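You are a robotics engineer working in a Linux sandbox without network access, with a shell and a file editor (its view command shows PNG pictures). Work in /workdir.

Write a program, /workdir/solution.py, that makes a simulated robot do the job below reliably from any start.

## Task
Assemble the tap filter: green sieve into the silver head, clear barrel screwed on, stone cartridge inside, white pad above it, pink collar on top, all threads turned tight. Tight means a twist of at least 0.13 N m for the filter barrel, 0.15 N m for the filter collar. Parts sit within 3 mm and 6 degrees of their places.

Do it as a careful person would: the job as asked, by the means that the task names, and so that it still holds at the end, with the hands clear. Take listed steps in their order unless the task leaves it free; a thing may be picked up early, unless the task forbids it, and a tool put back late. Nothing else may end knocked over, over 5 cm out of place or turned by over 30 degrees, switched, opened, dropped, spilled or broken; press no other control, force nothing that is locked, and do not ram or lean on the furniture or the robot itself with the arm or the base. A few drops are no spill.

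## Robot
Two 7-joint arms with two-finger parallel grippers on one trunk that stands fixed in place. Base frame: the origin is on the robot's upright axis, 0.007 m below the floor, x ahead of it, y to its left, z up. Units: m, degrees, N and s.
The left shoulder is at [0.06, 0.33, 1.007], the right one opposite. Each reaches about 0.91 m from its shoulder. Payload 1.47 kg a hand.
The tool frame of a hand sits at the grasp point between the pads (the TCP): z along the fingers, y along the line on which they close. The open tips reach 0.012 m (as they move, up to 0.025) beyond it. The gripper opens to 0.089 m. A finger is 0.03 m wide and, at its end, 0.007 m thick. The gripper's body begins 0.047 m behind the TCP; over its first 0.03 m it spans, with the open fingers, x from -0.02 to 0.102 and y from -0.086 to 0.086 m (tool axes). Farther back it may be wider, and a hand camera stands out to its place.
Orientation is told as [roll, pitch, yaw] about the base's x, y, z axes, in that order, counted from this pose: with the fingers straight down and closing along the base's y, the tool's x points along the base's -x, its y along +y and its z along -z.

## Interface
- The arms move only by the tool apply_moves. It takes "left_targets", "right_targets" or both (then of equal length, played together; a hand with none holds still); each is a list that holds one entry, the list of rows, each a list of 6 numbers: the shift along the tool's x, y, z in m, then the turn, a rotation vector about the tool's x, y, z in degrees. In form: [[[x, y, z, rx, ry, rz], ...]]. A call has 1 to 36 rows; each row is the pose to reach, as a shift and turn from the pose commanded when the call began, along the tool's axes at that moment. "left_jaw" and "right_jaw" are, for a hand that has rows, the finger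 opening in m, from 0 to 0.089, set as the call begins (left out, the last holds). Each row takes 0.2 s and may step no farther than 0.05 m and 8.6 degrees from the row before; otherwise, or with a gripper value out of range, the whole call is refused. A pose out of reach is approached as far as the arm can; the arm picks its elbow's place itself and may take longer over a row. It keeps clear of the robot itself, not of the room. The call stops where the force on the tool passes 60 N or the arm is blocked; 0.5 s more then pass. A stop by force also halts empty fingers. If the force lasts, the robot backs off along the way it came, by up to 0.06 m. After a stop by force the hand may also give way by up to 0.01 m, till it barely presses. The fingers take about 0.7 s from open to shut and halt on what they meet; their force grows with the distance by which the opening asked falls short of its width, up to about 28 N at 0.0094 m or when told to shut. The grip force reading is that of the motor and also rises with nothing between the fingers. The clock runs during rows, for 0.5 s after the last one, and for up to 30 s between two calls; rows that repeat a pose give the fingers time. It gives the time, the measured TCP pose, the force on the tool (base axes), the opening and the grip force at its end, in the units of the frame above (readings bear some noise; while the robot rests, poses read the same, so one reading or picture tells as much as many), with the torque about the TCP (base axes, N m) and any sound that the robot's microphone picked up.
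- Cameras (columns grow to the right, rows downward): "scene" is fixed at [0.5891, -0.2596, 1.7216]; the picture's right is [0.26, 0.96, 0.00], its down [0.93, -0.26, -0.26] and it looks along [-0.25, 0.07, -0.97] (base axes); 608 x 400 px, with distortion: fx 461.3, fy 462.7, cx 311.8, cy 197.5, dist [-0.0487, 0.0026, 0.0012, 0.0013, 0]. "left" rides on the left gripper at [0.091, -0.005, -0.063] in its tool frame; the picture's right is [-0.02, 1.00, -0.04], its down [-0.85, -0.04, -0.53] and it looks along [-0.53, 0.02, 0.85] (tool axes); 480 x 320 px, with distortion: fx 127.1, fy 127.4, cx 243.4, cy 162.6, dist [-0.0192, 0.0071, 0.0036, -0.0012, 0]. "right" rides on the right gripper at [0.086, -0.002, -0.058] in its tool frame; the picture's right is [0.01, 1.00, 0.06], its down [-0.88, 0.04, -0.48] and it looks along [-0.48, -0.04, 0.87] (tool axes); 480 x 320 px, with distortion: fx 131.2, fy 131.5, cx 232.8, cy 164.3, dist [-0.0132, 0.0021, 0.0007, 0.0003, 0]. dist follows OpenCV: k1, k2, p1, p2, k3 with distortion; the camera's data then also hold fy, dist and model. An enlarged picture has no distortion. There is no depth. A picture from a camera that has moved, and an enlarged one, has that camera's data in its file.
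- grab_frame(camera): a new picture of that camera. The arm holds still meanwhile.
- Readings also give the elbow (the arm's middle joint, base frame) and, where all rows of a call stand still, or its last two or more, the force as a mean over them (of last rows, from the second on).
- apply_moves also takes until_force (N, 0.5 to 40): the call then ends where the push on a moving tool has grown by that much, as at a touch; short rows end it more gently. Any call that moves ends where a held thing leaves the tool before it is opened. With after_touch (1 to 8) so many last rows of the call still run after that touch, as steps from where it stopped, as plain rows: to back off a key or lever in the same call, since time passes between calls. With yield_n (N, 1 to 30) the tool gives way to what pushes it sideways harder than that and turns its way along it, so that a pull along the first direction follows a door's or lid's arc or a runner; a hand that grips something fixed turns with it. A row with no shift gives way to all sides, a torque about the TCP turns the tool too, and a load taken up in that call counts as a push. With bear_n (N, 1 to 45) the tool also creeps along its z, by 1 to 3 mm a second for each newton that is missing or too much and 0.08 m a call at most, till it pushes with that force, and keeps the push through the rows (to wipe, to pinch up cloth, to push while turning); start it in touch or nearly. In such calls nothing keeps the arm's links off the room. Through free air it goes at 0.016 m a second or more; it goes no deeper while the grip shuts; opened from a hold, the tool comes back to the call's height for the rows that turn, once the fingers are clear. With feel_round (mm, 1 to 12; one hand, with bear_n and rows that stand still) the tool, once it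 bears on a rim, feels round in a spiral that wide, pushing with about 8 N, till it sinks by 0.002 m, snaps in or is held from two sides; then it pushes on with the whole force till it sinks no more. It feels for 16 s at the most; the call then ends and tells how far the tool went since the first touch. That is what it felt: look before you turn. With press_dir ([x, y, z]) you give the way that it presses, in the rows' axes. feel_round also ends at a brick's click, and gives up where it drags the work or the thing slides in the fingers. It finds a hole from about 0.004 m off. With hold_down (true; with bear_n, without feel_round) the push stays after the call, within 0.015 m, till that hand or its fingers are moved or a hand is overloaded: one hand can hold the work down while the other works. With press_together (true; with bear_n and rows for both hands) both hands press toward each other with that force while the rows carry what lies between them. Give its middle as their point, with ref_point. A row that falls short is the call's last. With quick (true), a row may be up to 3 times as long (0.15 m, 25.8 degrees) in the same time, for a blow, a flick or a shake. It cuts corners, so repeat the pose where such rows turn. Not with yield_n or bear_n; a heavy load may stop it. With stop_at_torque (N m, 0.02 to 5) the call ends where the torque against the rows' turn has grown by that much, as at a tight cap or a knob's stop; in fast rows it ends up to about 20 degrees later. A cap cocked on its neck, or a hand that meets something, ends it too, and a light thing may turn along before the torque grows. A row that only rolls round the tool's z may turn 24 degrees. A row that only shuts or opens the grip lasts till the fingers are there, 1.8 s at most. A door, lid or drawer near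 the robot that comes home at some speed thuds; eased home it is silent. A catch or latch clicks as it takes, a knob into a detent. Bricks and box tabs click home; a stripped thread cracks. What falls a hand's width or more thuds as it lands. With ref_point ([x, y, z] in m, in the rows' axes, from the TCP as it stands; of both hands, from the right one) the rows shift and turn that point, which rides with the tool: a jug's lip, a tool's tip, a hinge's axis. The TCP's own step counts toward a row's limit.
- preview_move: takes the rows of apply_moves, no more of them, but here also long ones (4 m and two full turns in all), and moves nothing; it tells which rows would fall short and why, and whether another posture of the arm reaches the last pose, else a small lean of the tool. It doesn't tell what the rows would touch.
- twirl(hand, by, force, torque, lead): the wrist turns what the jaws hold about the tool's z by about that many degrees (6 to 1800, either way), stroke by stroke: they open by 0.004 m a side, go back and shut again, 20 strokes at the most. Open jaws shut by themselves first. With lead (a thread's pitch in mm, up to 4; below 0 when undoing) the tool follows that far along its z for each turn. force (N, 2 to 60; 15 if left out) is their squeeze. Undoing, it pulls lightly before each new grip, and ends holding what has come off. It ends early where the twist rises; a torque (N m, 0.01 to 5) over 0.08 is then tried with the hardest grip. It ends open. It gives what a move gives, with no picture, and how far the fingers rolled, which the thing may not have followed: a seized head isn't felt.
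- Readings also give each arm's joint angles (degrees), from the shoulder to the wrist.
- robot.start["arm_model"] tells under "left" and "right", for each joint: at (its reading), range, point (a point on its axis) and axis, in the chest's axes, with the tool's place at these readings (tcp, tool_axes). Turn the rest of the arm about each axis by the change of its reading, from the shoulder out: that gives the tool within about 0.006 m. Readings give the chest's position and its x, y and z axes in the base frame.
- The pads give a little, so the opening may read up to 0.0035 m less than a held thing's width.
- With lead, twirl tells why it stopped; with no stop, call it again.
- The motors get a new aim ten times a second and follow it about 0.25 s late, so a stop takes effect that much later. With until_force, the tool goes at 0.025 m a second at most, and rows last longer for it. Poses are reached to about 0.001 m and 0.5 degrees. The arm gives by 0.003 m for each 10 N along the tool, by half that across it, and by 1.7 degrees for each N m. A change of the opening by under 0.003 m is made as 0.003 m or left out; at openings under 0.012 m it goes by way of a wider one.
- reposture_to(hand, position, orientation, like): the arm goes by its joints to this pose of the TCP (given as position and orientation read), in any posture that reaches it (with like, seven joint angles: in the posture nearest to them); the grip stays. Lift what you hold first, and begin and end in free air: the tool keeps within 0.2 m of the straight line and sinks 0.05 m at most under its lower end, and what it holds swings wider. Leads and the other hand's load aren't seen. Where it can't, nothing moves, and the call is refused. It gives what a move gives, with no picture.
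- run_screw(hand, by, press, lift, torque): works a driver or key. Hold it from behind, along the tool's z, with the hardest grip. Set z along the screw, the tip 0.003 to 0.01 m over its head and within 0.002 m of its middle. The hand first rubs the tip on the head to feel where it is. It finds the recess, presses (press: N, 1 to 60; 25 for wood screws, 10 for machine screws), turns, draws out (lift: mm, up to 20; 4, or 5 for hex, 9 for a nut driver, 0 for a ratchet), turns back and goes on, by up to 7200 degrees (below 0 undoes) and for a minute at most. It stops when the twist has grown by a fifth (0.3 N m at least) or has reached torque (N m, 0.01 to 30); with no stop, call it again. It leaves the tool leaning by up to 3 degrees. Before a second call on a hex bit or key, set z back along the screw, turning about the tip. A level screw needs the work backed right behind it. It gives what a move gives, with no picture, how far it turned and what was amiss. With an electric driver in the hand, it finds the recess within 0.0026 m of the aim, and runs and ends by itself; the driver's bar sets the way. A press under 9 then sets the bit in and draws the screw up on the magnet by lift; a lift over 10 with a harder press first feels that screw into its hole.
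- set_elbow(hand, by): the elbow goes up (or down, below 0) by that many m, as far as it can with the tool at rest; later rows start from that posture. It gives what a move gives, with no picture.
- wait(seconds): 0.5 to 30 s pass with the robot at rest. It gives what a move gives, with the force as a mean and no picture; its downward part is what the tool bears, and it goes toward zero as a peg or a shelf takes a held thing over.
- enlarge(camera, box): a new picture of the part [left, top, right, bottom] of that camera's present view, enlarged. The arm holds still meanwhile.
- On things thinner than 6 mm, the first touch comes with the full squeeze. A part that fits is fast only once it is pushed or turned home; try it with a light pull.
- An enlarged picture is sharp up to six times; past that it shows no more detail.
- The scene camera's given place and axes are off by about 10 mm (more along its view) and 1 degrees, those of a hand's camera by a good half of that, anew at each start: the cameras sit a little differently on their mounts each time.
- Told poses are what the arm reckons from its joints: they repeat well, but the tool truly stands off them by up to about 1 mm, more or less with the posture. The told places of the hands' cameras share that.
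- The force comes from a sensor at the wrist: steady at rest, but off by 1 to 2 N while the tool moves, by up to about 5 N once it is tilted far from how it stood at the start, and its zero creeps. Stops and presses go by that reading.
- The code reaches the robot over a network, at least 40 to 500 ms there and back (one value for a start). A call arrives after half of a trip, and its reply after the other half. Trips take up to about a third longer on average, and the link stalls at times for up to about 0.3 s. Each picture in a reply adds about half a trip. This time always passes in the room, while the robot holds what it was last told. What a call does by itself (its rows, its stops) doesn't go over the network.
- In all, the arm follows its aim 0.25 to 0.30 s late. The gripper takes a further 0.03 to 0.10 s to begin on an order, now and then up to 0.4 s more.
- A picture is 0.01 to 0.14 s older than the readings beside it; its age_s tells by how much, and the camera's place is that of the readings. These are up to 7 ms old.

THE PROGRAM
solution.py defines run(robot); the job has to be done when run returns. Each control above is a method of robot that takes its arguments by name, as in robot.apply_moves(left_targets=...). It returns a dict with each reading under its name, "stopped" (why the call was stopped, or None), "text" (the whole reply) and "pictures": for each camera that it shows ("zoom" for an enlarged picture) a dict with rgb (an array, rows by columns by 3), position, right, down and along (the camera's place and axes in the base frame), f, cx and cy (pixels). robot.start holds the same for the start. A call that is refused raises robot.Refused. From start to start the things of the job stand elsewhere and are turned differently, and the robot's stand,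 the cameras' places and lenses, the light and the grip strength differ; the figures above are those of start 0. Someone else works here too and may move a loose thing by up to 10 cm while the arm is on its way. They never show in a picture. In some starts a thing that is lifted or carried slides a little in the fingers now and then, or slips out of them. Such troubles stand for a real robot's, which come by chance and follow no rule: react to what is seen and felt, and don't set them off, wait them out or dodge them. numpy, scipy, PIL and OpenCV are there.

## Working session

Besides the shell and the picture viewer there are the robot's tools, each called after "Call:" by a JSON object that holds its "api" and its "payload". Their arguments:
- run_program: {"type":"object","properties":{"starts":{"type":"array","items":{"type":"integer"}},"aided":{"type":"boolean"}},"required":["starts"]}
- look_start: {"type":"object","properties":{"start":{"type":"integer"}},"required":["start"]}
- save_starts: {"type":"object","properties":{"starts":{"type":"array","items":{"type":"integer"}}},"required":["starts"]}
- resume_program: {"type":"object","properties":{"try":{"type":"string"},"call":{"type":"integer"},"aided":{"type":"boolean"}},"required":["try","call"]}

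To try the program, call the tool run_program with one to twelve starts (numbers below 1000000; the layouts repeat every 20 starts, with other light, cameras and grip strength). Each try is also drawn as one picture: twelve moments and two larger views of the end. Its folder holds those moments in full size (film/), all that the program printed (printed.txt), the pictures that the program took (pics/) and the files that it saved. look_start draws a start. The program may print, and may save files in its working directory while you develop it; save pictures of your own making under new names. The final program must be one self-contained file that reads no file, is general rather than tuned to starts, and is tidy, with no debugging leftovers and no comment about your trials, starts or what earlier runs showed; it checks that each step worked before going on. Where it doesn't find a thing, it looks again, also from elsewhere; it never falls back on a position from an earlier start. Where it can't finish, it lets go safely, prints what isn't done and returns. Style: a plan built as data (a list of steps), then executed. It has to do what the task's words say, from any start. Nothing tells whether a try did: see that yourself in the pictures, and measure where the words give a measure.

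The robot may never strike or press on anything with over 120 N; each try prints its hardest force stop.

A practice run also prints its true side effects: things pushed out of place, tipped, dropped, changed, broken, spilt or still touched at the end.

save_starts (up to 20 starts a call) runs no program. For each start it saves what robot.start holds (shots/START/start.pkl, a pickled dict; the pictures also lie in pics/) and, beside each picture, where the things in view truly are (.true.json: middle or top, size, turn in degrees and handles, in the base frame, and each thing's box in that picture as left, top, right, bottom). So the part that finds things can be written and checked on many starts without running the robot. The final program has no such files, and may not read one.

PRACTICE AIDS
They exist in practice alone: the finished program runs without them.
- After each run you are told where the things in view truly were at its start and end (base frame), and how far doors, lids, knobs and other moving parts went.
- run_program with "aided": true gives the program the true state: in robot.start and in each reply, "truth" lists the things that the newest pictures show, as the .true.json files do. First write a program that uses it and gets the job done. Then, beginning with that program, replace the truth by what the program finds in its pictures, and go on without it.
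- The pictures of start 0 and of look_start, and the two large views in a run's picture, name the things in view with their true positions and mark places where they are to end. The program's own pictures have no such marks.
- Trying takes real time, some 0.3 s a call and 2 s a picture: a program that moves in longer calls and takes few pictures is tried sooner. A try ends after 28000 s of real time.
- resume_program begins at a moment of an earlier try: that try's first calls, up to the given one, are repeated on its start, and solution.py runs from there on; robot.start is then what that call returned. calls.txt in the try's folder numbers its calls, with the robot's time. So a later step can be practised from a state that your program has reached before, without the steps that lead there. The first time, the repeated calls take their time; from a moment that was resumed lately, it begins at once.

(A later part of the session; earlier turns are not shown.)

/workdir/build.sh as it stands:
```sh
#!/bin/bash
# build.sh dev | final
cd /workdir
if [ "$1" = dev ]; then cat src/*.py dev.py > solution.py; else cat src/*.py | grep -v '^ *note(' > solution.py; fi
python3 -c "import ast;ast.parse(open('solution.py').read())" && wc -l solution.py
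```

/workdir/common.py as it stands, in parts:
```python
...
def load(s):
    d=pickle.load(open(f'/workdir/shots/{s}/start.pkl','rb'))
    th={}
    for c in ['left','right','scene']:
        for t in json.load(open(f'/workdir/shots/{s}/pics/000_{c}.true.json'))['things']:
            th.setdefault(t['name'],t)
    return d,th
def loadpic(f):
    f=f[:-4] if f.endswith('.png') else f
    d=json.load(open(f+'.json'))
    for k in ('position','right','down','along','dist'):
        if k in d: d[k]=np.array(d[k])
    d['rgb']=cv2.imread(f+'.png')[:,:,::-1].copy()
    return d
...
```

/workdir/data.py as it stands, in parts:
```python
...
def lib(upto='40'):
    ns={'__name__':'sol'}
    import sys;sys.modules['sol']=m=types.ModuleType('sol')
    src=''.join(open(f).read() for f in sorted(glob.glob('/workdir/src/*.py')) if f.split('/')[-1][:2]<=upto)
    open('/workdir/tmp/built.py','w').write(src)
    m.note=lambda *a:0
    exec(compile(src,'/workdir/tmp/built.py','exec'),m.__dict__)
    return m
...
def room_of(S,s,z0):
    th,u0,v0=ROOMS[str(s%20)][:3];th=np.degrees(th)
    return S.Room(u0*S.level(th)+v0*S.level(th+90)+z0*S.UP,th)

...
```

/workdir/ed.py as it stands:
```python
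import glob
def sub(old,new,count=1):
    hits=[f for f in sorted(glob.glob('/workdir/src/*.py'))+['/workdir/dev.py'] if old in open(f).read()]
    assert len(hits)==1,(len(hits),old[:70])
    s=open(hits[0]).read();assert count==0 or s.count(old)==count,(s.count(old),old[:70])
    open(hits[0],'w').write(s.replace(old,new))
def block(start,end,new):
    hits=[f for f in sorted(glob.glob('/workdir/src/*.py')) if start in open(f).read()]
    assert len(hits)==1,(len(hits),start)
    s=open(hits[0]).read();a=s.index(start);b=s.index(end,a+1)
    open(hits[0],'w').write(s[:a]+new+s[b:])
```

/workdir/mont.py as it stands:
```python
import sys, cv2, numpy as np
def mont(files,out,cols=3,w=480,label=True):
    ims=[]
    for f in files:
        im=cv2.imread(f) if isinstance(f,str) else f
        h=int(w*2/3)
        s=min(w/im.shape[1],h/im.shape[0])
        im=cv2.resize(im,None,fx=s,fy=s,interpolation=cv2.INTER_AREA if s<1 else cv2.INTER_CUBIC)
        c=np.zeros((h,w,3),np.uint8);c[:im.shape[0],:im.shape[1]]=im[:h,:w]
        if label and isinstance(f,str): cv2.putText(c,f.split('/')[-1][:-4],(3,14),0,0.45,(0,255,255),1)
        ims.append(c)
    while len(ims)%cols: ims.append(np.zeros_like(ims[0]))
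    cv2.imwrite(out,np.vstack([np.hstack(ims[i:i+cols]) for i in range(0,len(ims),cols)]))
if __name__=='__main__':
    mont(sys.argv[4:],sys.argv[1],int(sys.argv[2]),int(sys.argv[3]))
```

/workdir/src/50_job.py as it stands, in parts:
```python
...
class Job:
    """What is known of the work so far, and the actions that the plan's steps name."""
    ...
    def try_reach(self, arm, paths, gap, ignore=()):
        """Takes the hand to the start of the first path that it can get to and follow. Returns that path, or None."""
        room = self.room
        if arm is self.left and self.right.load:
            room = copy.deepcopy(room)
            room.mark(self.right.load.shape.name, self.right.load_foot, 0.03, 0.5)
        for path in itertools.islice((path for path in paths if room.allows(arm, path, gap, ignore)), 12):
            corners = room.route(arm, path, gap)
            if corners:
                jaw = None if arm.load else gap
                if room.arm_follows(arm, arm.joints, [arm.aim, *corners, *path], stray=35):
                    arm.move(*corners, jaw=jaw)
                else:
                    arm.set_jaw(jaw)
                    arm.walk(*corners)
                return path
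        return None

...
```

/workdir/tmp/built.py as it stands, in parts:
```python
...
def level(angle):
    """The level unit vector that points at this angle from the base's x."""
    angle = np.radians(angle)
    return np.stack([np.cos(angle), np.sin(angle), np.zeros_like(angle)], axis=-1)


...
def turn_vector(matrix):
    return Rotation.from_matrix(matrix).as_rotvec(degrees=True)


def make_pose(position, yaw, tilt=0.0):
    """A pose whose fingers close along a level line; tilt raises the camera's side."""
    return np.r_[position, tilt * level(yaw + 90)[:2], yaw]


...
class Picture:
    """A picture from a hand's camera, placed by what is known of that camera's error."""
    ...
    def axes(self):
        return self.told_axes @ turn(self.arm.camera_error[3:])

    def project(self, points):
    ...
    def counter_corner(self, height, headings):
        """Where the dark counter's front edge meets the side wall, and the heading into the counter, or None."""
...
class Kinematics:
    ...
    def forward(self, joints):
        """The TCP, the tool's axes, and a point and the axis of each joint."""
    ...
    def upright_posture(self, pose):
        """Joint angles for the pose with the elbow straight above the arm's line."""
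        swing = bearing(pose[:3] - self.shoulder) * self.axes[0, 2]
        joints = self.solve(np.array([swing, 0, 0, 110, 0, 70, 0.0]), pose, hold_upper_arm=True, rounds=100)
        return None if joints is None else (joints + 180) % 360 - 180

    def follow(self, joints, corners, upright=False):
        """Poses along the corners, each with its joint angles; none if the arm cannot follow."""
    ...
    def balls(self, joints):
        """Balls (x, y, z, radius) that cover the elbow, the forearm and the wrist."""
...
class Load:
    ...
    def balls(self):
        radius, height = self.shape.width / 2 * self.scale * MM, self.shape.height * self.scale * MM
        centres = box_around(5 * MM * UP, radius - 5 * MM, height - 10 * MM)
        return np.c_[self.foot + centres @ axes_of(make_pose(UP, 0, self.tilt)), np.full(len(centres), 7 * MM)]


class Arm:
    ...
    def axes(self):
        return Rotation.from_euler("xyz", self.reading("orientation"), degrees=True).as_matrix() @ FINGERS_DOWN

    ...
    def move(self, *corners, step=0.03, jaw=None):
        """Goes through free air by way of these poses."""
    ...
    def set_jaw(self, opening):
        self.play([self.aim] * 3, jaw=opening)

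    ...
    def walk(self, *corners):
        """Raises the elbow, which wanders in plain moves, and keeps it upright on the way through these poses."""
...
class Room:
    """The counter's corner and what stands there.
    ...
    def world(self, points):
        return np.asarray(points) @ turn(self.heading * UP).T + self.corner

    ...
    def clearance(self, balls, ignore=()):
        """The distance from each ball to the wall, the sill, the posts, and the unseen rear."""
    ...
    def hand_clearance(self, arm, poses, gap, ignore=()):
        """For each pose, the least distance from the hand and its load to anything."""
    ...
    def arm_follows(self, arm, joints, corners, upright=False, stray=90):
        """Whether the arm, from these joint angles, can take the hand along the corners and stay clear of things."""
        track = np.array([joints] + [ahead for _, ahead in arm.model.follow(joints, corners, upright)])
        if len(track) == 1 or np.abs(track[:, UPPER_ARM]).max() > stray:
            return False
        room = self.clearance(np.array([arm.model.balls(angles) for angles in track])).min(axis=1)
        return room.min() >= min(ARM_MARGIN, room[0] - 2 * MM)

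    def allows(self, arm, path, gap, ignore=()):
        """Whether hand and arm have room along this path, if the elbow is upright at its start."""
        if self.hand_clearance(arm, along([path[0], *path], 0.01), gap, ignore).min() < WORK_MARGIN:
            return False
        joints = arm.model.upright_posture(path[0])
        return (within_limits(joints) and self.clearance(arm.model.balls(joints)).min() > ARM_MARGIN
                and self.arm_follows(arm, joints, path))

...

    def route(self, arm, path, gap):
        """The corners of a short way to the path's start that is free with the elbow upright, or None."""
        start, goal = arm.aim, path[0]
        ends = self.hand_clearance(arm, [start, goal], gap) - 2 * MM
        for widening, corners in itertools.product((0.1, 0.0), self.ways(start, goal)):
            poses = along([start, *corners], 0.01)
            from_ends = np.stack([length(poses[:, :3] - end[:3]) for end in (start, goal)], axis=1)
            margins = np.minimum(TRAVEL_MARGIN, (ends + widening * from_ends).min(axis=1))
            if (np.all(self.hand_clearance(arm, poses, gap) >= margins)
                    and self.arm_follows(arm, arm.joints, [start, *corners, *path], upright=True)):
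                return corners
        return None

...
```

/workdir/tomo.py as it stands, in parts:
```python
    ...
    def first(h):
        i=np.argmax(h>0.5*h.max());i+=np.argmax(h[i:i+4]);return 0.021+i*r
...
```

Call:
{"api": "run_program", "payload": {"starts": [156,157,158,159,160,161,162,163,164,165,166,167]}}

```text
start 156: the program ran to its end; ended at 574 s after 340 calls; force stops 0; side effects: none; picture: runs/053_start156/film.png
truly, at the start (base frame, m): filter head middle [0.632, -0.051, 0.756], turned 129.0 degrees; filter sieve middle [0.7, -0.156, 0.754], turned -91.0 degrees; stone cartridge middle [0.721, -0.335, 0.76], turned -161.0 degrees; filter pad middle [0.674, -0.268, 0.749], turned -158.0 degrees; filter barrel middle [0.723, -0.042, 0.771], turned 50.0 degrees; filter collar middle [0.613, -0.217, 0.756], turned 89.0 degrees
truly, at the end (base frame, m): filter head middle [0.633, -0.049, 0.756], turned -69.0 degrees; filter sieve middle [0.633, -0.05, 0.758], turned 73.0 degrees; stone cartridge middle [0.633, -0.05, 0.786], turned 109.0 degrees; filter pad middle [0.633, -0.05, 0.808], turned 53.0 degrees; filter barrel middle [0.633, -0.049, 0.788], turned 145.0 degrees; filter collar middle [0.633, -0.049, 0.82], turned -117.0 degrees
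truly, parts that move: kitchen scale tare button slides from 0 (shut) to 2 (open) mm: -0 at the start, -0 to -0 on the way, -0 at the end; dial turns from 0 (shut) to 355 (open) degrees: -0 at the start, -0 to -0 on the way, -0 at the end; top drawer slides from 0 (shut) to 380 (open) mm: 0 at the start, 0 to 0 on the way, 0 at the end; food cupboard door turns from 0 (shut) to 88 (open) degrees: 13.6 at the start, 13.6 to 13.6 on the way, 13.6 at the end; middle drawer slides from 0 (shut) to 380 (open) mm: 0 at the start, 0 to 0 on the way, 0 at the end; rice cooker heat dial turns from 210 (shut) to 0 (open) degrees: 210 at the start, 210 to 210 on the way, 210 at the end
The barrel is turned to 0.54 N m.
The collar is turned to 0.53 N m.
The tap filter is assembled.

start 157: the program ran to its end; ended at 718 s after 430 calls; force stops 0; side effects: none; picture: runs/053_start157/film.png
truly, at the start (base frame, m): filter head middle [0.462, -0.378, 0.759], turned 81.0 degrees; filter sieve middle [0.544, -0.606, 0.757], turned 36.0 degrees; stone cartridge middle [0.479, -0.131, 0.763], turned 57.0 degrees; filter pad middle [0.727, -0.627, 0.752], turned -108.0 degrees; filter barrel middle [0.467, -0.527, 0.774], turned -3.0 degrees; filter collar middle [0.499, -0.246, 0.76], turned -117.0 degrees; measuring jug middle [0.676, -0.426, 0.819], turned -50.0 degrees; kitchen scale tare button middle [0.684, -0.041, 0.765], slid to -0.0 (shut 0.0, open 0.002)
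truly, at the end (base frame, m): filter head middle [0.459, -0.377, 0.759], turned 22.0 degrees; filter sieve middle [0.459, -0.378, 0.761], turned -46.0 degrees; stone cartridge middle [0.458, -0.378, 0.788], turned -32.0 degrees; filter pad middle [0.459, -0.378, 0.811], turned -153.0 degrees; filter barrel middle [0.459, -0.377, 0.791], turned -137.0 degrees; filter collar middle [0.459, -0.377, 0.822], turned 38.0 degrees; measuring jug middle [0.676, -0.427, 0.819], turned -52.0 degrees
truly, parts that move: kitchen scale tare button slides from 0 (shut) to 2 (open) mm: -0 at the start, -0 to -0 on the way, -0 at the end; dial turns from 0 (shut) to 355 (open) degrees: 0 at the start, 0 to 0 on the way, 0 at the end; top drawer slides from 0 (shut) to 380 (open) mm: 0 at the start, 0 to 0 on the way, 0 at the end; rice cooker heat dial turns from 210 (shut) to 0 (open) degrees: 210 at the start, 210 to 210 on the way, 210 at the end; food cupboard door turns from 0 (shut) to 88 (open) degrees: 0 at the start, 0 to 0 on the way, 0 at the end; middle drawer slides from 0 (shut) to 380 (open) mm: 0 at the start, 0 to 0 on the way, 0 at the end
The barrel is turned to 0.52 N m.
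The collar is turned to 0.33 N m.
The tap filter is assembled.

start 158: the program ran to its end; ended at 782 s after 387 calls; force stops 0; side effects: none; picture: runs/053_start158/film.png
truly, at the start (base frame, m): filter head middle [0.688, -0.073, 0.77], turned -30.0 degrees; filter sieve middle [0.59, 0.136, 0.768], turned -119.0 degrees; stone cartridge middle [0.683, -0.237, 0.774], turned 58.0 degrees; filter pad middle [0.786, -0.198, 0.763], turned -70.0 degrees; filter barrel middle [0.585, -0.032, 0.785], turned -44.0 degrees; filter collar middle [0.647, -0.14, 0.771], turned 6.0 degrees
truly, at the end (base frame, m): filter head middle [0.62, 0.053, 0.77], turned 113.0 degrees; filter sieve middle [0.62, 0.052, 0.772], turned -6.0 degrees; stone cartridge middle [0.621, 0.052, 0.799], turned 83.0 degrees; filter pad middle [0.621, 0.052, 0.821], turned -23.0 degrees; filter barrel middle [0.62, 0.053, 0.801], turned 49.0 degrees; filter collar middle [0.62, 0.053, 0.831], turned -2.0 degrees
truly, parts that move: kitchen scale tare button slides from 0 (shut) to 2 (open) mm: -0 at the start, -0 to -0 on the way, -0 at the end; dial turns from 0 (shut) to 355 (open) degrees: 0 at the start, 0 to 0 on the way, 0 at the end; top drawer slides from 0 (shut) to 380 (open) mm: 49.9 at the start, 49.9 to 49.9 on the way, 49.9 at the end; middle drawer slides from 0 (shut) to 380 (open) mm: 0 at the start, 0 to 0 on the way, 0 at the end; food cupboard door turns from 0 (shut) to 88 (open) degrees: 15.6 at the start, 15.6 to 15.6 on the way, 15.6 at the end; rice cooker heat dial turns from 210 (shut) to 0 (open) degrees: 210 at the start, 210 to 210 on the way, 210 at the end
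The barrel is turned to 0.38 N m.
The collar is turned to 0.42 N m.
The tap filter is assembled.

start 159: the program ran to its end; ended at 906 s after 519 calls; force stops 0; side effects: none; picture: runs/053_start159/film.png
truly, at the start (base frame, m): filter head middle [0.55, -0.269, 0.763], turned 1.0 degrees; filter sieve middle [0.485, -0.369, 0.761], turned -173.0 degrees; stone cartridge middle [0.641, -0.421, 0.767], turned 49.0 degrees; filter pad middle [0.439, -0.342, 0.757], turned -97.0 degrees; filter barrel middle [0.629, -0.241, 0.778], turned -55.0 degrees; filter collar middle [0.463, -0.581, 0.764], turned -44.0 degrees
truly, at the end (base frame, m): filter head middle [0.527, -0.316, 0.763], turned 54.0 degrees; filter sieve middle [0.527, -0.317, 0.765], turned -125.0 degrees; stone cartridge middle [0.527, -0.317, 0.792], turned -160.0 degrees; filter pad middle [0.527, -0.317, 0.814], turned 61.0 degrees; filter barrel middle [0.527, -0.316, 0.794], turned 24.0 degrees; filter collar middle [0.527, -0.316, 0.824], turned 144.0 degrees
truly, parts that move: dial turns from 0 (shut) to 355 (open) degrees: 0 at the start, 0 to 0 on the way, 0 at the end; food cupboard door turns from 0 (shut) to 88 (open) degrees: 0 at the start, 0 to 0 on the way, 0 at the end; rice cooker heat dial turns from 210 (shut) to 0 (open) degrees: 210 at the start, 210 to 210 on the way, 210 at the end; kitchen scale tare button slides from 0 (shut) to 2 (open) mm: -0 at the start, -0 to -0 on the way, -0 at the end; top drawer slides from 0 (shut) to 380 (open) mm: 0 at the start, 0 to 0 on the way, 0 at the end; middle drawer slides from 0 (shut) to 380 (open) mm: 0 at the start, 0 to 0 on the way, 0 at the end
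Setback while trying to calibrate the right camera: the sieve is not to be seen where it should be
The barrel is turned to 0.47 N m.
The collar is turned to 0.45 N m.
The tap filter is assembled.

start 160: the program ran to its end; ended at 752 s after 439 calls; force stops 0; side effects: none; picture: runs/053_start160/film.png
truly, at the start (base frame, m): filter head middle [0.377, -0.393, 0.77], turned -4.0 degrees; filter sieve middle [0.29, -0.438, 0.767], turned 91.0 degrees; stone cartridge middle [0.485, -0.142, 0.774], turned 43.0 degrees; filter pad middle [0.598, -0.332, 0.763], turned 31.0 degrees; filter barrel middle [0.403, -0.054, 0.784], turned -112.0 degrees; filter collar middle [0.34, -0.301, 0.77], turned -56.0 degrees; dial middle [0.615, -0.03, 0.805], turned to 0.0 degrees (shut 0.0, open 355.0); kitchen scale tare button middle [0.542, 0.041, 0.776], slid to -0.0 (shut 0.0, open 0.002); kitchen timer middle [0.615, -0.03, 0.774], turned -76.0 degrees; measuring jug middle [0.629, -0.194, 0.83], turned -115.0 degrees; kitchen scale middle [0.572, 0.138, 0.766], turned -50.0 degrees; top drawer middle [0.456, 0.206, 0.627], slid to 0.0 (shut 0.0, open 0.38)
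truly, at the end (base frame, m): filter head middle [0.383, -0.205, 0.77], turned -94.0 degrees; stone cartridge middle [0.384, -0.206, 0.799], turned 162.0 degrees; filter pad middle [0.383, -0.206, 0.821], turned 142.0 degrees; filter barrel middle [0.383, -0.205, 0.801], turned -115.0 degrees; filter collar middle [0.383, -0.205, 0.832], turned -144.0 degrees; measuring jug middle [0.629, -0.194, 0.83], turned -115.0 degrees
truly, parts that move: dial turns from 0 (shut) to 355 (open) degrees: 0 at the start, 0 to 0 on the way, 0 at the end; kitchen scale tare button slides from 0 (shut) to 2 (open) mm: -0 at the start, -0 to -0 on the way, -0 at the end; top drawer slides from 0 (shut) to 380 (open) mm: 0 at the start, 0 to 0 on the way, 0 at the end; food cupboard door turns from 0 (shut) to 88 (open) degrees: 0 at the start, 0 to 0 on the way, 0 at the end; rice cooker heat dial turns from 210 (shut) to 0 (open) degrees: 210 at the start, 210 to 210 on the way, 210 at the end
The barrel is turned to 0.64 N m.
The collar is turned to 0.34 N m.
The tap filter is assembled.

start 161: the program ran to its end; ended at 731 s after 450 calls; force stops 0; side effects: none; picture: runs/053_start161/film.png
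truly, at the start (base frame, m): filter head middle [0.651, -0.027, 0.77], turned 16.0 degrees; filter sieve middle [0.699, 0.114, 0.768], turned 161.0 degrees; stone cartridge middle [0.578, 0.128, 0.774], turned -36.0 degrees; filter pad middle [0.909, 0.144, 0.763], turned -138.0 degrees; filter barrel middle [0.672, -0.137, 0.785], turned 105.0 degrees; filter collar middle [0.471, 0.174, 0.771], turned -17.0 degrees; dial middle [0.639, 0.298, 0.806], turned to 0.0 degrees (shut 0.0, open 355.0); kitchen timer middle [0.639, 0.298, 0.775], turned -60.0 degrees; kitchen scale tare button middle [0.441, 0.435, 0.777], slid to -0.0 (shut 0.0, open 0.002); measuring jug middle [0.8, 0.254, 0.83], turned -32.0 degrees
truly, at the end (base frame, m): filter head middle [0.652, -0.023, 0.77], turned -40.0 degrees; filter sieve middle [0.652, -0.023, 0.772], turned 111.0 degrees; stone cartridge middle [0.652, -0.024, 0.799], turned -84.0 degrees; filter pad middle [0.652, -0.024, 0.822], turned 177.0 degrees; filter barrel middle [0.652, -0.023, 0.802], turned -17.0 degrees; filter collar middle [0.652, -0.023, 0.832], turned -156.0 degrees; kitchen scale tare button middle [0.441, 0.435, 0.777], slid to -0.0 (shut 0.0, open 0.002); kitchen scale middle [0.526, 0.492, 0.767], turned -89.0 degrees
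truly, parts that move: dial turns from 0 (shut) to 355 (open) degrees: 0 at the start, 0 to 0 on the way, 0 at the end; kitchen scale tare button slides from 0 (shut) to 2 (open) mm: -0 at the start, -0 to -0 on the way, -0 at the end; food cupboard door turns from 0 (shut) to 88 (open) degrees: 0 at the start, 0 to 0 on the way, 0 at the end; rice cooker heat dial turns from 210 (shut) to 0 (open) degrees: 210 at the start, 210 to 210 on the way, 210 at the end; top drawer slides from 0 (shut) to 380 (open) mm: 0 at the start, 0 to 0 on the way, 0 at the end; middle drawer slides from 0 (shut) to 380 (open) mm: 0 at the start, 0 to 0 on the way, 0 at the end
Setback while trying to turn the barrel tight: the head slipped out of the fingers
The barrel is turned to 0.37 N m.
The collar is turned to 0.46 N m.
The tap filter is assembled.

start 162: the program ran to its end; ended at 728 s after 405 calls; force stops 0; side effects: none; picture: runs/053_start162/film.png
truly, at the start (base frame, m): filter head middle [0.732, -0.25, 0.768], turned 110.0 degrees; filter sieve middle [0.703, -0.386, 0.766], turned -71.0 degrees; stone cartridge middle [0.683, -0.138, 0.772], turned 92.0 degrees; filter pad middle [0.606, -0.149, 0.762], turned -90.0 degrees; filter barrel middle [0.796, -0.095, 0.782], turned 78.0 degrees; filter collar middle [0.754, -0.181, 0.769], turned -51.0 degrees
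truly, at the end (base frame, m): filter head middle [0.676, -0.251, 0.768], turned -178.0 degrees; filter sieve middle [0.676, -0.252, 0.77], turned 0.0 degrees; stone cartridge middle [0.676, -0.252, 0.795], turned 132.0 degrees; filter pad middle [0.675, -0.252, 0.815], turned -67.0 degrees; filter barrel middle [0.676, -0.251, 0.797], turned -64.0 degrees; filter collar middle [0.676, -0.251, 0.825], turned 130.0 degrees
truly, parts that move: food cupboard door turns from 0 (shut) to 88 (open) degrees: 0 at the start, 0 to 0 on the way, 0 at the end; dial turns from 0 (shut) to 355 (open) degrees: 0 at the start, 0 to 0 on the way, 0 at the end; kitchen scale tare button slides from 0 (shut) to 2 (open) mm: -0 at the start, -0 to -0 on the way, -0 at the end; top drawer slides from 0 (shut) to 380 (open) mm: 51.2 at the start, 51.2 to 51.2 on the way, 51.2 at the end; middle drawer slides from 0 (shut) to 380 (open) mm: 72.6 at the start, 72.6 to 72.6 on the way, 72.6 at the end; rice cooker heat dial turns from 210 (shut) to 0 (open) degrees: 210 at the start, 210 to 210 on the way, 210 at the end
Setback while trying to put the sieve into the head: the sieve is not to be seen where it should be
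The barrel is turned to 0.39 N m.
The collar is turned to 0.41 N m.
The tap filter is assembled.

start 163: the program ran to its end; ended at 649 s after 389 calls; force stops 0; side effects: none; picture: runs/053_start163/film.png
truly, at the start (base frame, m): filter head middle [0.553, 0.112, 0.769], turned 63.0 degrees; filter sieve middle [0.601, -0.261, 0.767], turned 49.0 degrees; stone cartridge middle [0.448, -0.351, 0.773], turned -84.0 degrees; filter pad middle [0.509, -0.083, 0.762], turned 91.0 degrees; filter barrel middle [0.413, -0.229, 0.784], turned 120.0 degrees; filter collar middle [0.479, -0.018, 0.77], turned 162.0 degrees; measuring jug middle [0.696, -0.159, 0.829], turned -39.0 degrees; dial middle [0.655, -0.024, 0.805], turned to 0.0 degrees (shut 0.0, open 355.0); kitchen scale tare button middle [0.617, 0.254, 0.776], slid to -0.0 (shut 0.0, open 0.002); kitchen timer middle [0.655, -0.024, 0.774], turned -71.0 degrees
truly, at the end (base frame, m): filter head middle [0.554, 0.112, 0.769], turned -161.0 degrees; filter sieve middle [0.554, 0.112, 0.771], turned 177.0 degrees; stone cartridge middle [0.554, 0.111, 0.798], turned -2.0 degrees; filter pad middle [0.554, 0.111, 0.82], turned 158.0 degrees; filter barrel middle [0.554, 0.112, 0.8], turned 82.0 degrees; filter collar middle [0.554, 0.112, 0.83], turned 35.0 degrees; measuring jug middle [0.696, -0.159, 0.829], turned -39.0 degrees
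truly, parts that move: dial turns from 0 (shut) to 355 (open) degrees: 0 at the start, 0 to 0 on the way, 0 at the end; kitchen scale tare button slides from 0 (shut) to 2 (open) mm: -0 at the start, -0 to -0 on the way, -0 at the end; food cupboard door turns from 0 (shut) to 88 (open) degrees: 0 at the start, 0 to 0 on the way, 0 at the end; rice cooker heat dial turns from 210 (shut) to 0 (open) degrees: 210 at the start, 210 to 210 on the way, 210 at the end; top drawer slides from 0 (shut) to 380 (open) mm: 0 at the start, 0 to 0 on the way, 0 at the end; middle drawer slides from 0 (shut) to 380 (open) mm: 68.3 at the start, 68.3 to 68.3 on the way, 68.3 at the end
The barrel is turned to 0.44 N m.
The collar is turned to 0.31 N m.
The tap filter is assembled.

start 164: the program ran to its end; ended at 612 s after 346 calls; force stops 0; side effects: none; picture: runs/053_start164/film.png
truly, at the start (base frame, m): filter head middle [0.598, -0.181, 0.752], turned 126.0 degrees; filter sieve middle [0.451, -0.128, 0.75], turned 116.0 degrees; stone cartridge middle [0.547, -0.289, 0.756], turned -3.0 degrees; filter pad middle [0.473, -0.325, 0.745], turned -117.0 degrees; filter barrel middle [0.617, 0.001, 0.766], turned -74.0 degrees; filter collar middle [0.49, -0.491, 0.752], turned -160.0 degrees; kitchen scale tare button middle [0.633, 0.2, 0.759], slid to -0.0 (shut 0.0, open 0.002); dial middle [0.743, -0.042, 0.788], turned to 0.0 degrees (shut 0.0, open 355.0); kitchen timer middle [0.743, -0.042, 0.757], turned -117.0 degrees; kitchen scale middle [0.734, 0.185, 0.749], turned -131.0 degrees; top drawer middle [0.603, 0.162, 0.61], slid to 0.0 (shut 0.0, open 0.38)
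truly, at the end (base frame, m): filter head middle [0.6, -0.18, 0.752], turned 175.0 degrees; filter sieve middle [0.6, -0.181, 0.754], turned 167.0 degrees; stone cartridge middle [0.599, -0.181, 0.78], turned 7.0 degrees; filter pad middle [0.6, -0.181, 0.801], turned -96.0 degrees; filter barrel middle [0.6, -0.18, 0.782], turned -173.0 degrees; filter collar middle [0.6, -0.18, 0.811], turned 98.0 degrees
truly, parts that move: kitchen scale tare button slides from 0 (shut) to 2 (open) mm: -0 at the start, -0 to -0 on the way, -0 at the end; dial turns from 0 (shut) to 355 (open) degrees: 0 at the start, 0 to 0 on the way, 0 at the end; top drawer slides from 0 (shut) to 380 (open) mm: 0 at the start, 0 to 0 on the way, 0 at the end; rice cooker heat dial turns from 210 (shut) to 0 (open) degrees: 210 at the start, 210 to 210 on the way, 210 at the end; food cupboard door turns from 0 (shut) to 88 (open) degrees: 0 at the start, 0 to 0 on the way, 0 at the end; middle drawer slides from 0 (shut) to 380 (open) mm: 54.6 at the start, 54.6 to 54.6 on the way, 54.6 at the end
The barrel is turned to 0.32 N m.
The collar is turned to 0.46 N m.
The tap filter is assembled.

start 165: the program ran to its end; ended at 675 s after 336 calls; force stops 0; side effects: none; picture: runs/053_start165/film.png
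truly, at the start (base frame, m): filter head middle [0.646, -0.099, 0.766], turned 168.0 degrees; filter sieve middle [0.625, -0.034, 0.764], turned 95.0 degrees; stone cartridge middle [0.705, -0.282, 0.77], turned 20.0 degrees; filter pad middle [0.63, -0.272, 0.759], turned -33.0 degrees; filter barrel middle [0.789, -0.102, 0.781], turned -43.0 degrees; filter collar middle [0.609, -0.457, 0.767], turned 23.0 degrees
truly, at the end (base frame, m): filter head middle [0.649, -0.098, 0.766], turned 149.0 degrees; filter sieve middle [0.649, -0.099, 0.768], turned 81.0 degrees; stone cartridge middle [0.649, -0.099, 0.795], turned -179.0 degrees; filter pad middle [0.65, -0.099, 0.817], turned 123.0 degrees; filter barrel middle [0.649, -0.098, 0.797], turned -157.0 degrees; filter collar middle [0.649, -0.098, 0.828], turned 97.0 degrees
truly, parts that move: dial turns from 0 (shut) to 355 (open) degrees: 0 at the start, 0 to 0 on the way, 0 at the end; kitchen scale tare button slides from 0 (shut) to 2 (open) mm: -0 at the start, -0 to -0 on the way, -0 at the end; rice cooker heat dial turns from 210 (shut) to 0 (open) degrees: 210 at the start, 210 to 210 on the way, 210 at the end; food cupboard door turns from 0 (shut) to 88 (open) degrees: 0 at the start, 0 to 0 on the way, 0 at the end; top drawer slides from 0 (shut) to 380 (open) mm: 75.2 at the start, 75.2 to 75.2 on the way, 75.2 at the end; middle drawer slides from 0 (shut) to 380 (open) mm: 75.7 at the start, 75.7 to 75.7 on the way, 75.7 at the end
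Setback while trying to calibrate the right camera: the sieve is not to be seen where it should be
The barrel is turned to 0.35 N m.
The collar is turned to 0.56 N m.
The tap filter is assembled.

start 166: the program ran to its end; ended at 244 s after 21 calls; force stops 0; side effects: none; picture: runs/053_start166/film.png
truly, at the start (base frame, m): filter head middle [0.644, 0.165, 0.753], turned -54.0 degrees; filter sieve middle [0.46, 0.121, 0.751], turned -179.0 degrees; stone cartridge middle [0.536, 0.029, 0.757], turned -126.0 degrees; filter pad middle [0.526, -0.113, 0.746], turned 86.0 degrees; filter barrel middle [0.513, 0.128, 0.767], turned 155.0 degrees; filter collar middle [0.663, -0.05, 0.754], turned 60.0 degrees; kitchen scale tare button middle [0.59, 0.342, 0.76], slid to -0.0 (shut 0.0, open 0.002); kitchen scale middle [0.69, 0.366, 0.75], turned -109.0 degrees; top drawer middle [0.55, 0.339, 0.611], slid to 0.0267 (shut 0.0, open 0.38)
truly, at the end (base frame, m): filter head middle [0.644, 0.165, 0.753], turned -54.0 degrees; filter sieve middle [0.46, 0.121, 0.751], turned -179.0 degrees; stone cartridge middle [0.536, 0.029, 0.757], turned -126.0 degrees; filter pad middle [0.526, -0.113, 0.746], turned 86.0 degrees; filter barrel middle [0.513, 0.128, 0.767], turned 155.0 degrees; filter collar middle [0.663, -0.05, 0.754], turned 60.0 degrees
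truly, parts that move: kitchen scale tare button slides from 0 (shut) to 2 (open) mm: -0 at the start, -0 to -0 on the way, -0 at the end; top drawer slides from 0 (shut) to 380 (open) mm: 26.7 at the start, 26.7 to 26.7 on the way, 26.7 at the end
Setback while trying to find the parts: not found standing on the counter: collar, sieve, cartridge, pad, barrel, head
Setback while trying to find the parts: not found standing on the counter: collar, sieve, cartridge, pad, barrel, head
Setback while trying to find the parts: not found standing on the counter: collar, sieve, cartridge, pad, barrel, head
Setback while trying to find the parts: not found standing on the counter: collar, sieve, cartridge, pad, barrel, head
Setback while trying to find the parts: not found standing on the counter: collar, sieve, cartridge, pad, barrel, head
Setback while trying to find the parts: not found standing on the counter: collar, sieve, cartridge, pad, barrel, head
Setback while trying to find the parts: not found standing on the counter: collar, sieve, cartridge, pad, barrel, head
Setback while trying to let go safely: the right hand finds no free way
Not done: find the parts; feel the counter's height; calibrate the right camera; measure where things stand; stand the head where there is room; put the sieve into the head; screw the barrel on; turn the barrel tight; check the barrel's seat; put the cartridge into the barrel; lay the pad on the cartridge; screw the collar on; turn the collar tight; check the collar's seat; take the hands away

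start 167: the program ran to its end; ended at 741 s after 439 calls; force stops 0; side effects: none; picture: runs/053_start167/film.png
truly, at the start (base frame, m): filter head middle [0.558, 0.04, 0.757], turned 33.0 degrees; filter sieve middle [0.478, 0.073, 0.755], turned -144.0 degrees; stone cartridge middle [0.534, -0.178, 0.761], turned 41.0 degrees; filter pad middle [0.526, -0.048, 0.751], turned 107.0 degrees; filter barrel middle [0.437, -0.183, 0.77], turned 112.0 degrees; filter collar middle [0.657, -0.294, 0.758], turned 36.0 degrees; kitchen scale middle [0.617, 0.276, 0.755], turned -53.0 degrees; dial middle [0.71, 0.041, 0.794], turned to 0.0 degrees (shut 0.0, open 355.0); kitchen timer middle [0.71, 0.041, 0.764], turned -51.0 degrees; measuring jug middle [0.743, -0.108, 0.819], turned -68.0 degrees
truly, at the end (base frame, m): filter head middle [0.559, 0.043, 0.757], turned -47.0 degrees; filter sieve middle [0.558, 0.042, 0.759], turned 131.0 degrees; stone cartridge middle [0.559, 0.042, 0.783], turned 38.0 degrees; filter pad middle [0.559, 0.042, 0.803], turned 106.0 degrees; filter barrel middle [0.559, 0.043, 0.785], turned 164.0 degrees; filter collar middle [0.559, 0.043, 0.813], turned -177.0 degrees
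truly, parts that move: dial turns from 0 (shut) to 355 (open) degrees: 0 at the start, 0 to 0 on the way, 0 at the end; kitchen scale tare button slides from 0 (shut) to 2 (open) mm: -0 at the start, -0 to -0 on the way, -0 at the end; top drawer slides from 0 (shut) to 380 (open) mm: 0 at the start, 0 to 0 on the way, 0 at the end; food cupboard door turns from 0 (shut) to 88 (open) degrees: 0 at the start, 0 to 0 on the way, 0 at the end; rice cooker heat dial turns from 210 (shut) to 0 (open) degrees: 210 at the start, 210 to 210 on the way, 210 at the end
The barrel is turned to 0.41 N m.
The collar is turned to 0.35 N m.
The tap filter is assembled.
```

```bash
cd /workdir && ls runs/053_start166/pics | grep png | tr '\n' ' '; cat > y9.py <<'E'
from data import *
import sys
S=lib('50');np.set_printoptions(precision=3,suppress=True)
arm=types.SimpleNamespace(camera_error=np.zeros(6),calibrated=False)
ims=[]
for d in sys.argv[1:]:
    f=[f for f in sorted(glob.glob(f'runs/{d}/pics/*right.png')) if '/000_' not in f][0]
    p=S.Picture(arm,loadpic(f));c,h=p.counter_corner(.75,np.arange(-35.,55.))
    r=room_of(S,int(d.split('start')[1]),.75);print(d,c,h,'true',r.corner,r.heading)
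    im=p.rgb[:,:,::-1].astype(np.uint8).copy()
    for (c,h),col in(((c,h),(0,0,255)),((r.corner,r.heading),(0,255,0))):
        for a in(0,90):
            for x,y in p.project(c+np.arange(0,.7,.02)[:,None]*S.level(h+a)): cv2.circle(im,(int(x),int(y)),1,col,-1)
    ims.append(im)
cv2.imwrite('tmp/m.png',np.hstack(ims))
E
python3 y9.py 053_start166 052_start146
```

```text
000_left.png 000_right.png 000_scene.png 007_right.png 053_start166 [ 0.537 -0.409  0.75 ] 13.0 true [ 0.546 -0.413  0.75 ] 13.25
052_start146 [ 0.541 -0.407  0.75 ] 13.0 true [ 0.546 -0.413  0.75 ] 13.25
```

View /workdir/tmp/m.png

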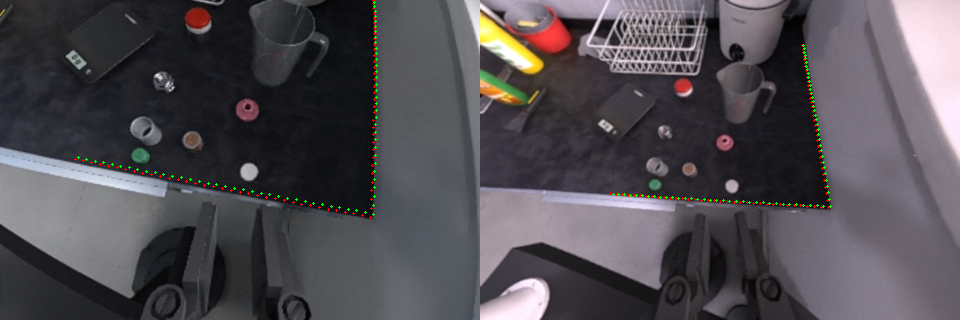

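```bash
cd /workdir && cat runs/053_start166/calls.txt | tr '\n' ';'; echo; head -8 runs/052_start146/calls.txt | tr '\n' ';'; echo; for f in runs/053_start166/pics/007_right.json $(ls runs/052_start146/pics/*right.json | sed -n 2p) runs/053_start166/pics/000_right.json runs/052_start146/pics/000_right.json; do python3 -c "
import json,sys;d=json.load(open('$f'));print({k:d[k] for k in ('position','along','down','f','cx','cy')})"; done; cat > solution.py <<'E'
def run(robot):
    print(robot.start["text"][:900])
E
```

```text
1 2.3 s apply_moves;2 4.4 s apply_moves;3 6.6 s reposture_to;4 8.4 s reposture_to;5 10.6 s reposture_to;6 10.8 s grab_frame;7 13.3 s apply_moves;8 44.9 s apply_moves;9 46.5 s apply_moves;10 78.0 s apply_moves;11 79.5 s apply_moves;12 111.1 s apply_moves;13 112.9 s apply_moves;14 144.2 s apply_moves;15 145.8 s apply_moves;16 177.1 s apply_moves;17 178.5 s apply_moves;18 209.8 s apply_moves;19 211.2 s apply_moves;20 242.5 s apply_moves;21 243.9 s apply_moves;
1 2.3 s apply_moves;2 4.7 s apply_moves;3 8.3 s reposture_to;4 10.3 s reposture_to;5 12.6 s reposture_to;6 12.8 s grab_frame;7 15.4 s apply_moves;8 16.8 s apply_moves;
{'position': [0.4378, -0.1137, 1.1931], 'along': [0.2257, 0.0516, -0.9728], 'down': [-0.8875, -0.4011, -0.2271], 'f': 198.1, 'cx': 242.1, 'cy': 158.7}
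{'position': [0.442, -0.1116, 1.1966], 'along': [0.2686, 0.1279, -0.9547], 'down': [-0.9197, -0.2609, -0.2936], 'f': 142.2, 'cx': 236.7, 'cy': 168.1}
{'position': [0.3025, -0.0393, 1.1085], 'along': [0.5287, 0.0268, -0.8484], 'down': [0.845, 0.0778, 0.529], 'f': 198.1, 'cx': 242.1, 'cy': 158.7}
{'position': [0.3571, -0.1103, 1.0926], 'along': [0.4717, -0.0274, -0.8814], 'down': [0.8784, -0.0726, 0.4724], 'f': 142.2, 'cx': 236.7, 'cy': 168.1}
```

Call:
{"api": "resume_program", "payload": {"try": "053_start166", "call": 5}}

```text
start 166: the program ran to its end; ended at 11 s after 0 calls; force stops 0; side effects: none; picture: runs/054_start166/film.png
truly, at the start (base frame, m): filter head middle [0.644, 0.165, 0.753], turned -54.0 degrees; filter sieve middle [0.46, 0.121, 0.751], turned -179.0 degrees; stone cartridge middle [0.536, 0.029, 0.757], turned -126.0 degrees; filter pad middle [0.526, -0.113, 0.746], turned 86.0 degrees; filter barrel middle [0.513, 0.128, 0.767], turned 155.0 degrees; filter collar middle [0.663, -0.05, 0.754], turned 60.0 degrees; kitchen scale tare button middle [0.59, 0.342, 0.76], slid to -0.0 (shut 0.0, open 0.002); kitchen scale middle [0.69, 0.366, 0.75], turned -109.0 degrees; top drawer middle [0.55, 0.339, 0.611], slid to 0.0267 (shut 0.0, open 0.38)
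truly, at the end (base frame, m): filter head middle [0.644, 0.165, 0.753], turned -54.0 degrees; filter sieve middle [0.46, 0.121, 0.751], turned -179.0 degrees; stone cartridge middle [0.536, 0.029, 0.757], turned -126.0 degrees; filter pad middle [0.526, -0.113, 0.746], turned 86.0 degrees; filter barrel middle [0.513, 0.128, 0.767], turned 155.0 degrees; filter collar middle [0.663, -0.05, 0.754], turned 60.0 degrees; kitchen scale tare button middle [0.59, 0.342, 0.76], slid to -0.0 (shut 0.0, open 0.002)
truly, parts that move: kitchen scale tare button slides from 0 (shut) to 2 (open) mm: -0 at the start, -0 to -0 on the way, -0 at the end; top drawer slides from 0 (shut) to 380 (open) mm: 26.7 at the start, 26.7 to 26.7 on the way, 26.7 at the end
time_s: 10.6
left_position: [0.36, 0.42, 1.0801]
left_orientation: [0.0, -0.2, -119.8]
left_force: [-0.2, 0.0, -0.3]
left_torque: [-0.01, -0.02, 0.0]
left_finger_gap: 0.0888
left_gripper_force: 0.1
left_joint angles: [-16.8, -32.0, 0.0, 127.6, 0.2, 84.5, 43.3]
left_elbow: [-0.046, 0.2981, 1.2829]
right_position: [0.4194, -0.12, 1.0893]
right_orientation: [0.1, 45.0, -160.1]
right_force: [0.0, 1.0, -0.8]
right_torque: [-0.04, -0.11, -0.11]
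right_finger_gap: 0.0199
right_gripper_force: 0.1
right_joint angles: [31.6, -42.0, 0.7, 152.0, -18.7, 26.9, 25.8]
right_elbow: [-0.0741, -0.412, 1.2599]
chest position: [0.0, 0.0001, 1.0071]
chest axes: [[1.0, 0.0, 0.0], [0.0, 1.0, -0.0001], [0.0, 0.0001, 1.0]]
```

Call:
{"api": "save_starts", "payload": {"starts": [166]}}

```text
shots/166: start.pkl, pics/000_scene.true.json, pics/000_right.true.json, pics/000_left.true.json
```

```bash
cd /workdir && ./build.sh final
```

```text
1587 solution.py
```

```bash
cd /workdir && cat > y10.py <<'E'
from data import *
import pickle
S=lib('50');np.set_printoptions(precision=3,suppress=True,linewidth=200)
start=pickle.load(open('shots/166/start.pkl','rb'))
j=S.Job(types.SimpleNamespace(start=start));a=j.right
a.readings.update({'right_position':[0.4194,-0.12,1.0893],'right_orientation':[0.1,45.0,-160.1],'right_joint angles':[31.6,-42.0,0.7,152.0,-18.7,26.9,25.8],'right_finger_gap':.02})
a.aim=S.make_pose([0.42,-0.12,1.09],200,45)
r=j.room=S.Room(np.array([.537,-.409,.75]),13.)
print('start joints',start['right_joint angles'],start['right_position'])
tcp,tool,_,_=a.model.forward(a.joints);print('model miss',tcp-a.position,S.turn_vector(tool@a.axes.T))
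print('mount',a.mount)
print('hand',r.hand_clearance(a,a.aim,.02),'arm',r.clearance(a.model.balls(a.joints)))
tr=a.model.follow(a.joints,[a.aim,a.aim],True);print([q for _,q in tr],[r.clearance(a.model.balls(q)).min() for _,q in tr])
for depth in (0,.06,.12,-.06,.18):
    p=S.make_pose(r.world([depth,.34,.34]),193,min(45,15+np.degrees(np.arctan2(.11-depth,.44))))
    q=a.model.upright_posture(p)
    tr=a.model.follow(a.joints,[a.aim,p],True)
    print(depth,r.allows(a,[p],.02),q,r.clearance(a.model.balls(q)).min().round(3),np.array([r.clearance(a.model.balls(q)).min() for _,q in tr]),r.route(a,[p],.02) is not None)
E
python3 y10.py
```

```text
start joints [34.4, -7.9, 6.6, 111.9, 0.9, 75.8, -139.5] [0.3896, -0.0393, 1.0492]
model miss [ 0. -0.  0.] [ 0.021 -0.04   0.039]
mount [ 0.087  0.    -0.059]
hand [0.172] arm [0.052 0.088 0.012 0.081 0.114 0.126 0.195 0.134 0.21  0.22 ]
[array([ 32.31 , -41.925,   0.   , 151.852, -19.342,  27.058,  26.125]), array([ 32.31 , -41.925,   0.   , 151.852, -19.342,  27.058,  26.125])] [np.float64(0.009753074800389762), np.float64(0.009753074800389762)]
0 True [ 36.322 -20.993   0.    127.856 -15.23   47.122  31.151] 0.04 [0.01  0.022 0.04 ] False
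0.06 True [ 32.687  -5.835   0.    110.183  -8.594  55.618  23.288] 0.069 [0.01  0.028 0.048 0.069] False
0.12 True [29.822 11.081  0.    87.073 -4.213 68.763 17.894] 0.092 [0.01  0.026 0.043 0.06  0.076 0.092] False
-0.06 False [ 41.417 -35.735   0.    141.725 -23.884  43.861  41.308] 0.003 [0.01  0.004 0.003] False
0.18 True [27.53  35.535  0.    48.478 -1.49  90.212 14.448] 0.114 [0.01  0.028 0.046 0.063 0.079 0.095 0.114] False
```

```bash
cd /workdir && python3 - <<'E'
from ed import *
sub('''    def route(self, arm, path, gap):
        """The corners of a short way to the path's start that is free with the elbow upright, or None."""
''','''    def route(self, arm, path, gap, upright):
        """The corners of a short, free way to the path's start, or None. With upright, the elbow is raised first."""
''')
sub('''[start, *corners, *path], upright=True)):''','''[start, *corners, *path], upright)):''')
sub('''        for path in itertools.islice((path for path in paths if room.allows(arm, path, gap, ignore)), 12):
            corners = room.route(arm, path, gap)
            if corners:
                jaw = None if arm.load else gap
                if room.arm_follows(arm, arm.joints, [arm.aim, *corners, *path], stray=35):
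                    arm.move(*corners, jaw=jaw)
                else:
                    arm.set_jaw(jaw)
                    arm.walk(*corners)
''','''        can_raise_elbow = room.arm_follows(arm, arm.joints, [arm.aim], upright=True)
        for path in itertools.islice((path for path in paths if room.allows(arm, path, gap, ignore)), 12):
            corners = room.route(arm, path, gap, can_raise_elbow)
            if corners:
                jaw = None if arm.load else gap
                if can_raise_elbow and not room.arm_follows(arm, arm.joints, [arm.aim, *corners, *path], stray=35):
                    arm.set_jaw(jaw)
                    arm.walk(*corners)
                else:
                    arm.move(*corners, jaw=jaw)
''')
E
sed -i 's/r.route(a,\[p\],.02)/r.route(a,[p],.02,r.arm_follows(a,a.joints,[a.aim],upright=True))/' y10.py && python3 y10.py | tail -5 | awk '{print $1,$2,$NF}'; ./build.sh final; awk '$4=="enlarge"{z++; printf "z%d@%s ", z,$1}' runs/053_start157/calls.txt
```

```text
0 True True
0.06 True True
0.12 True True
-0.06 False True
0.18 True True
1588 solution.py
z1@9 z2@10 z3@11 z4@17 z5@18 z6@19 z7@24 z8@26 z9@28 z10@30 z11@32 z12@34 z13@36 z14@38 z15@40 z16@42 z17@43 z18@44 z19@46 z20@47 z21@48 z22@50 z23@53 z24@73 z25@75 z26@78 z27@82 z28@83 z29@93 z30@103 z31@106 z32@114 z33@116 z34@119 z35@123 z36@124 z37@161 z38@163 z39@166 z40@196 z41@233 z42@235 z43@237 z44@240 z45@244 z46@245 z47@255 z48@260 z49@272 z50@275 z51@281 z52@291 z53@296 z54@298 z55@301 z56@305 z57@306 z58@337 z59@339 z60@342 z61@371 z62@429 
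```

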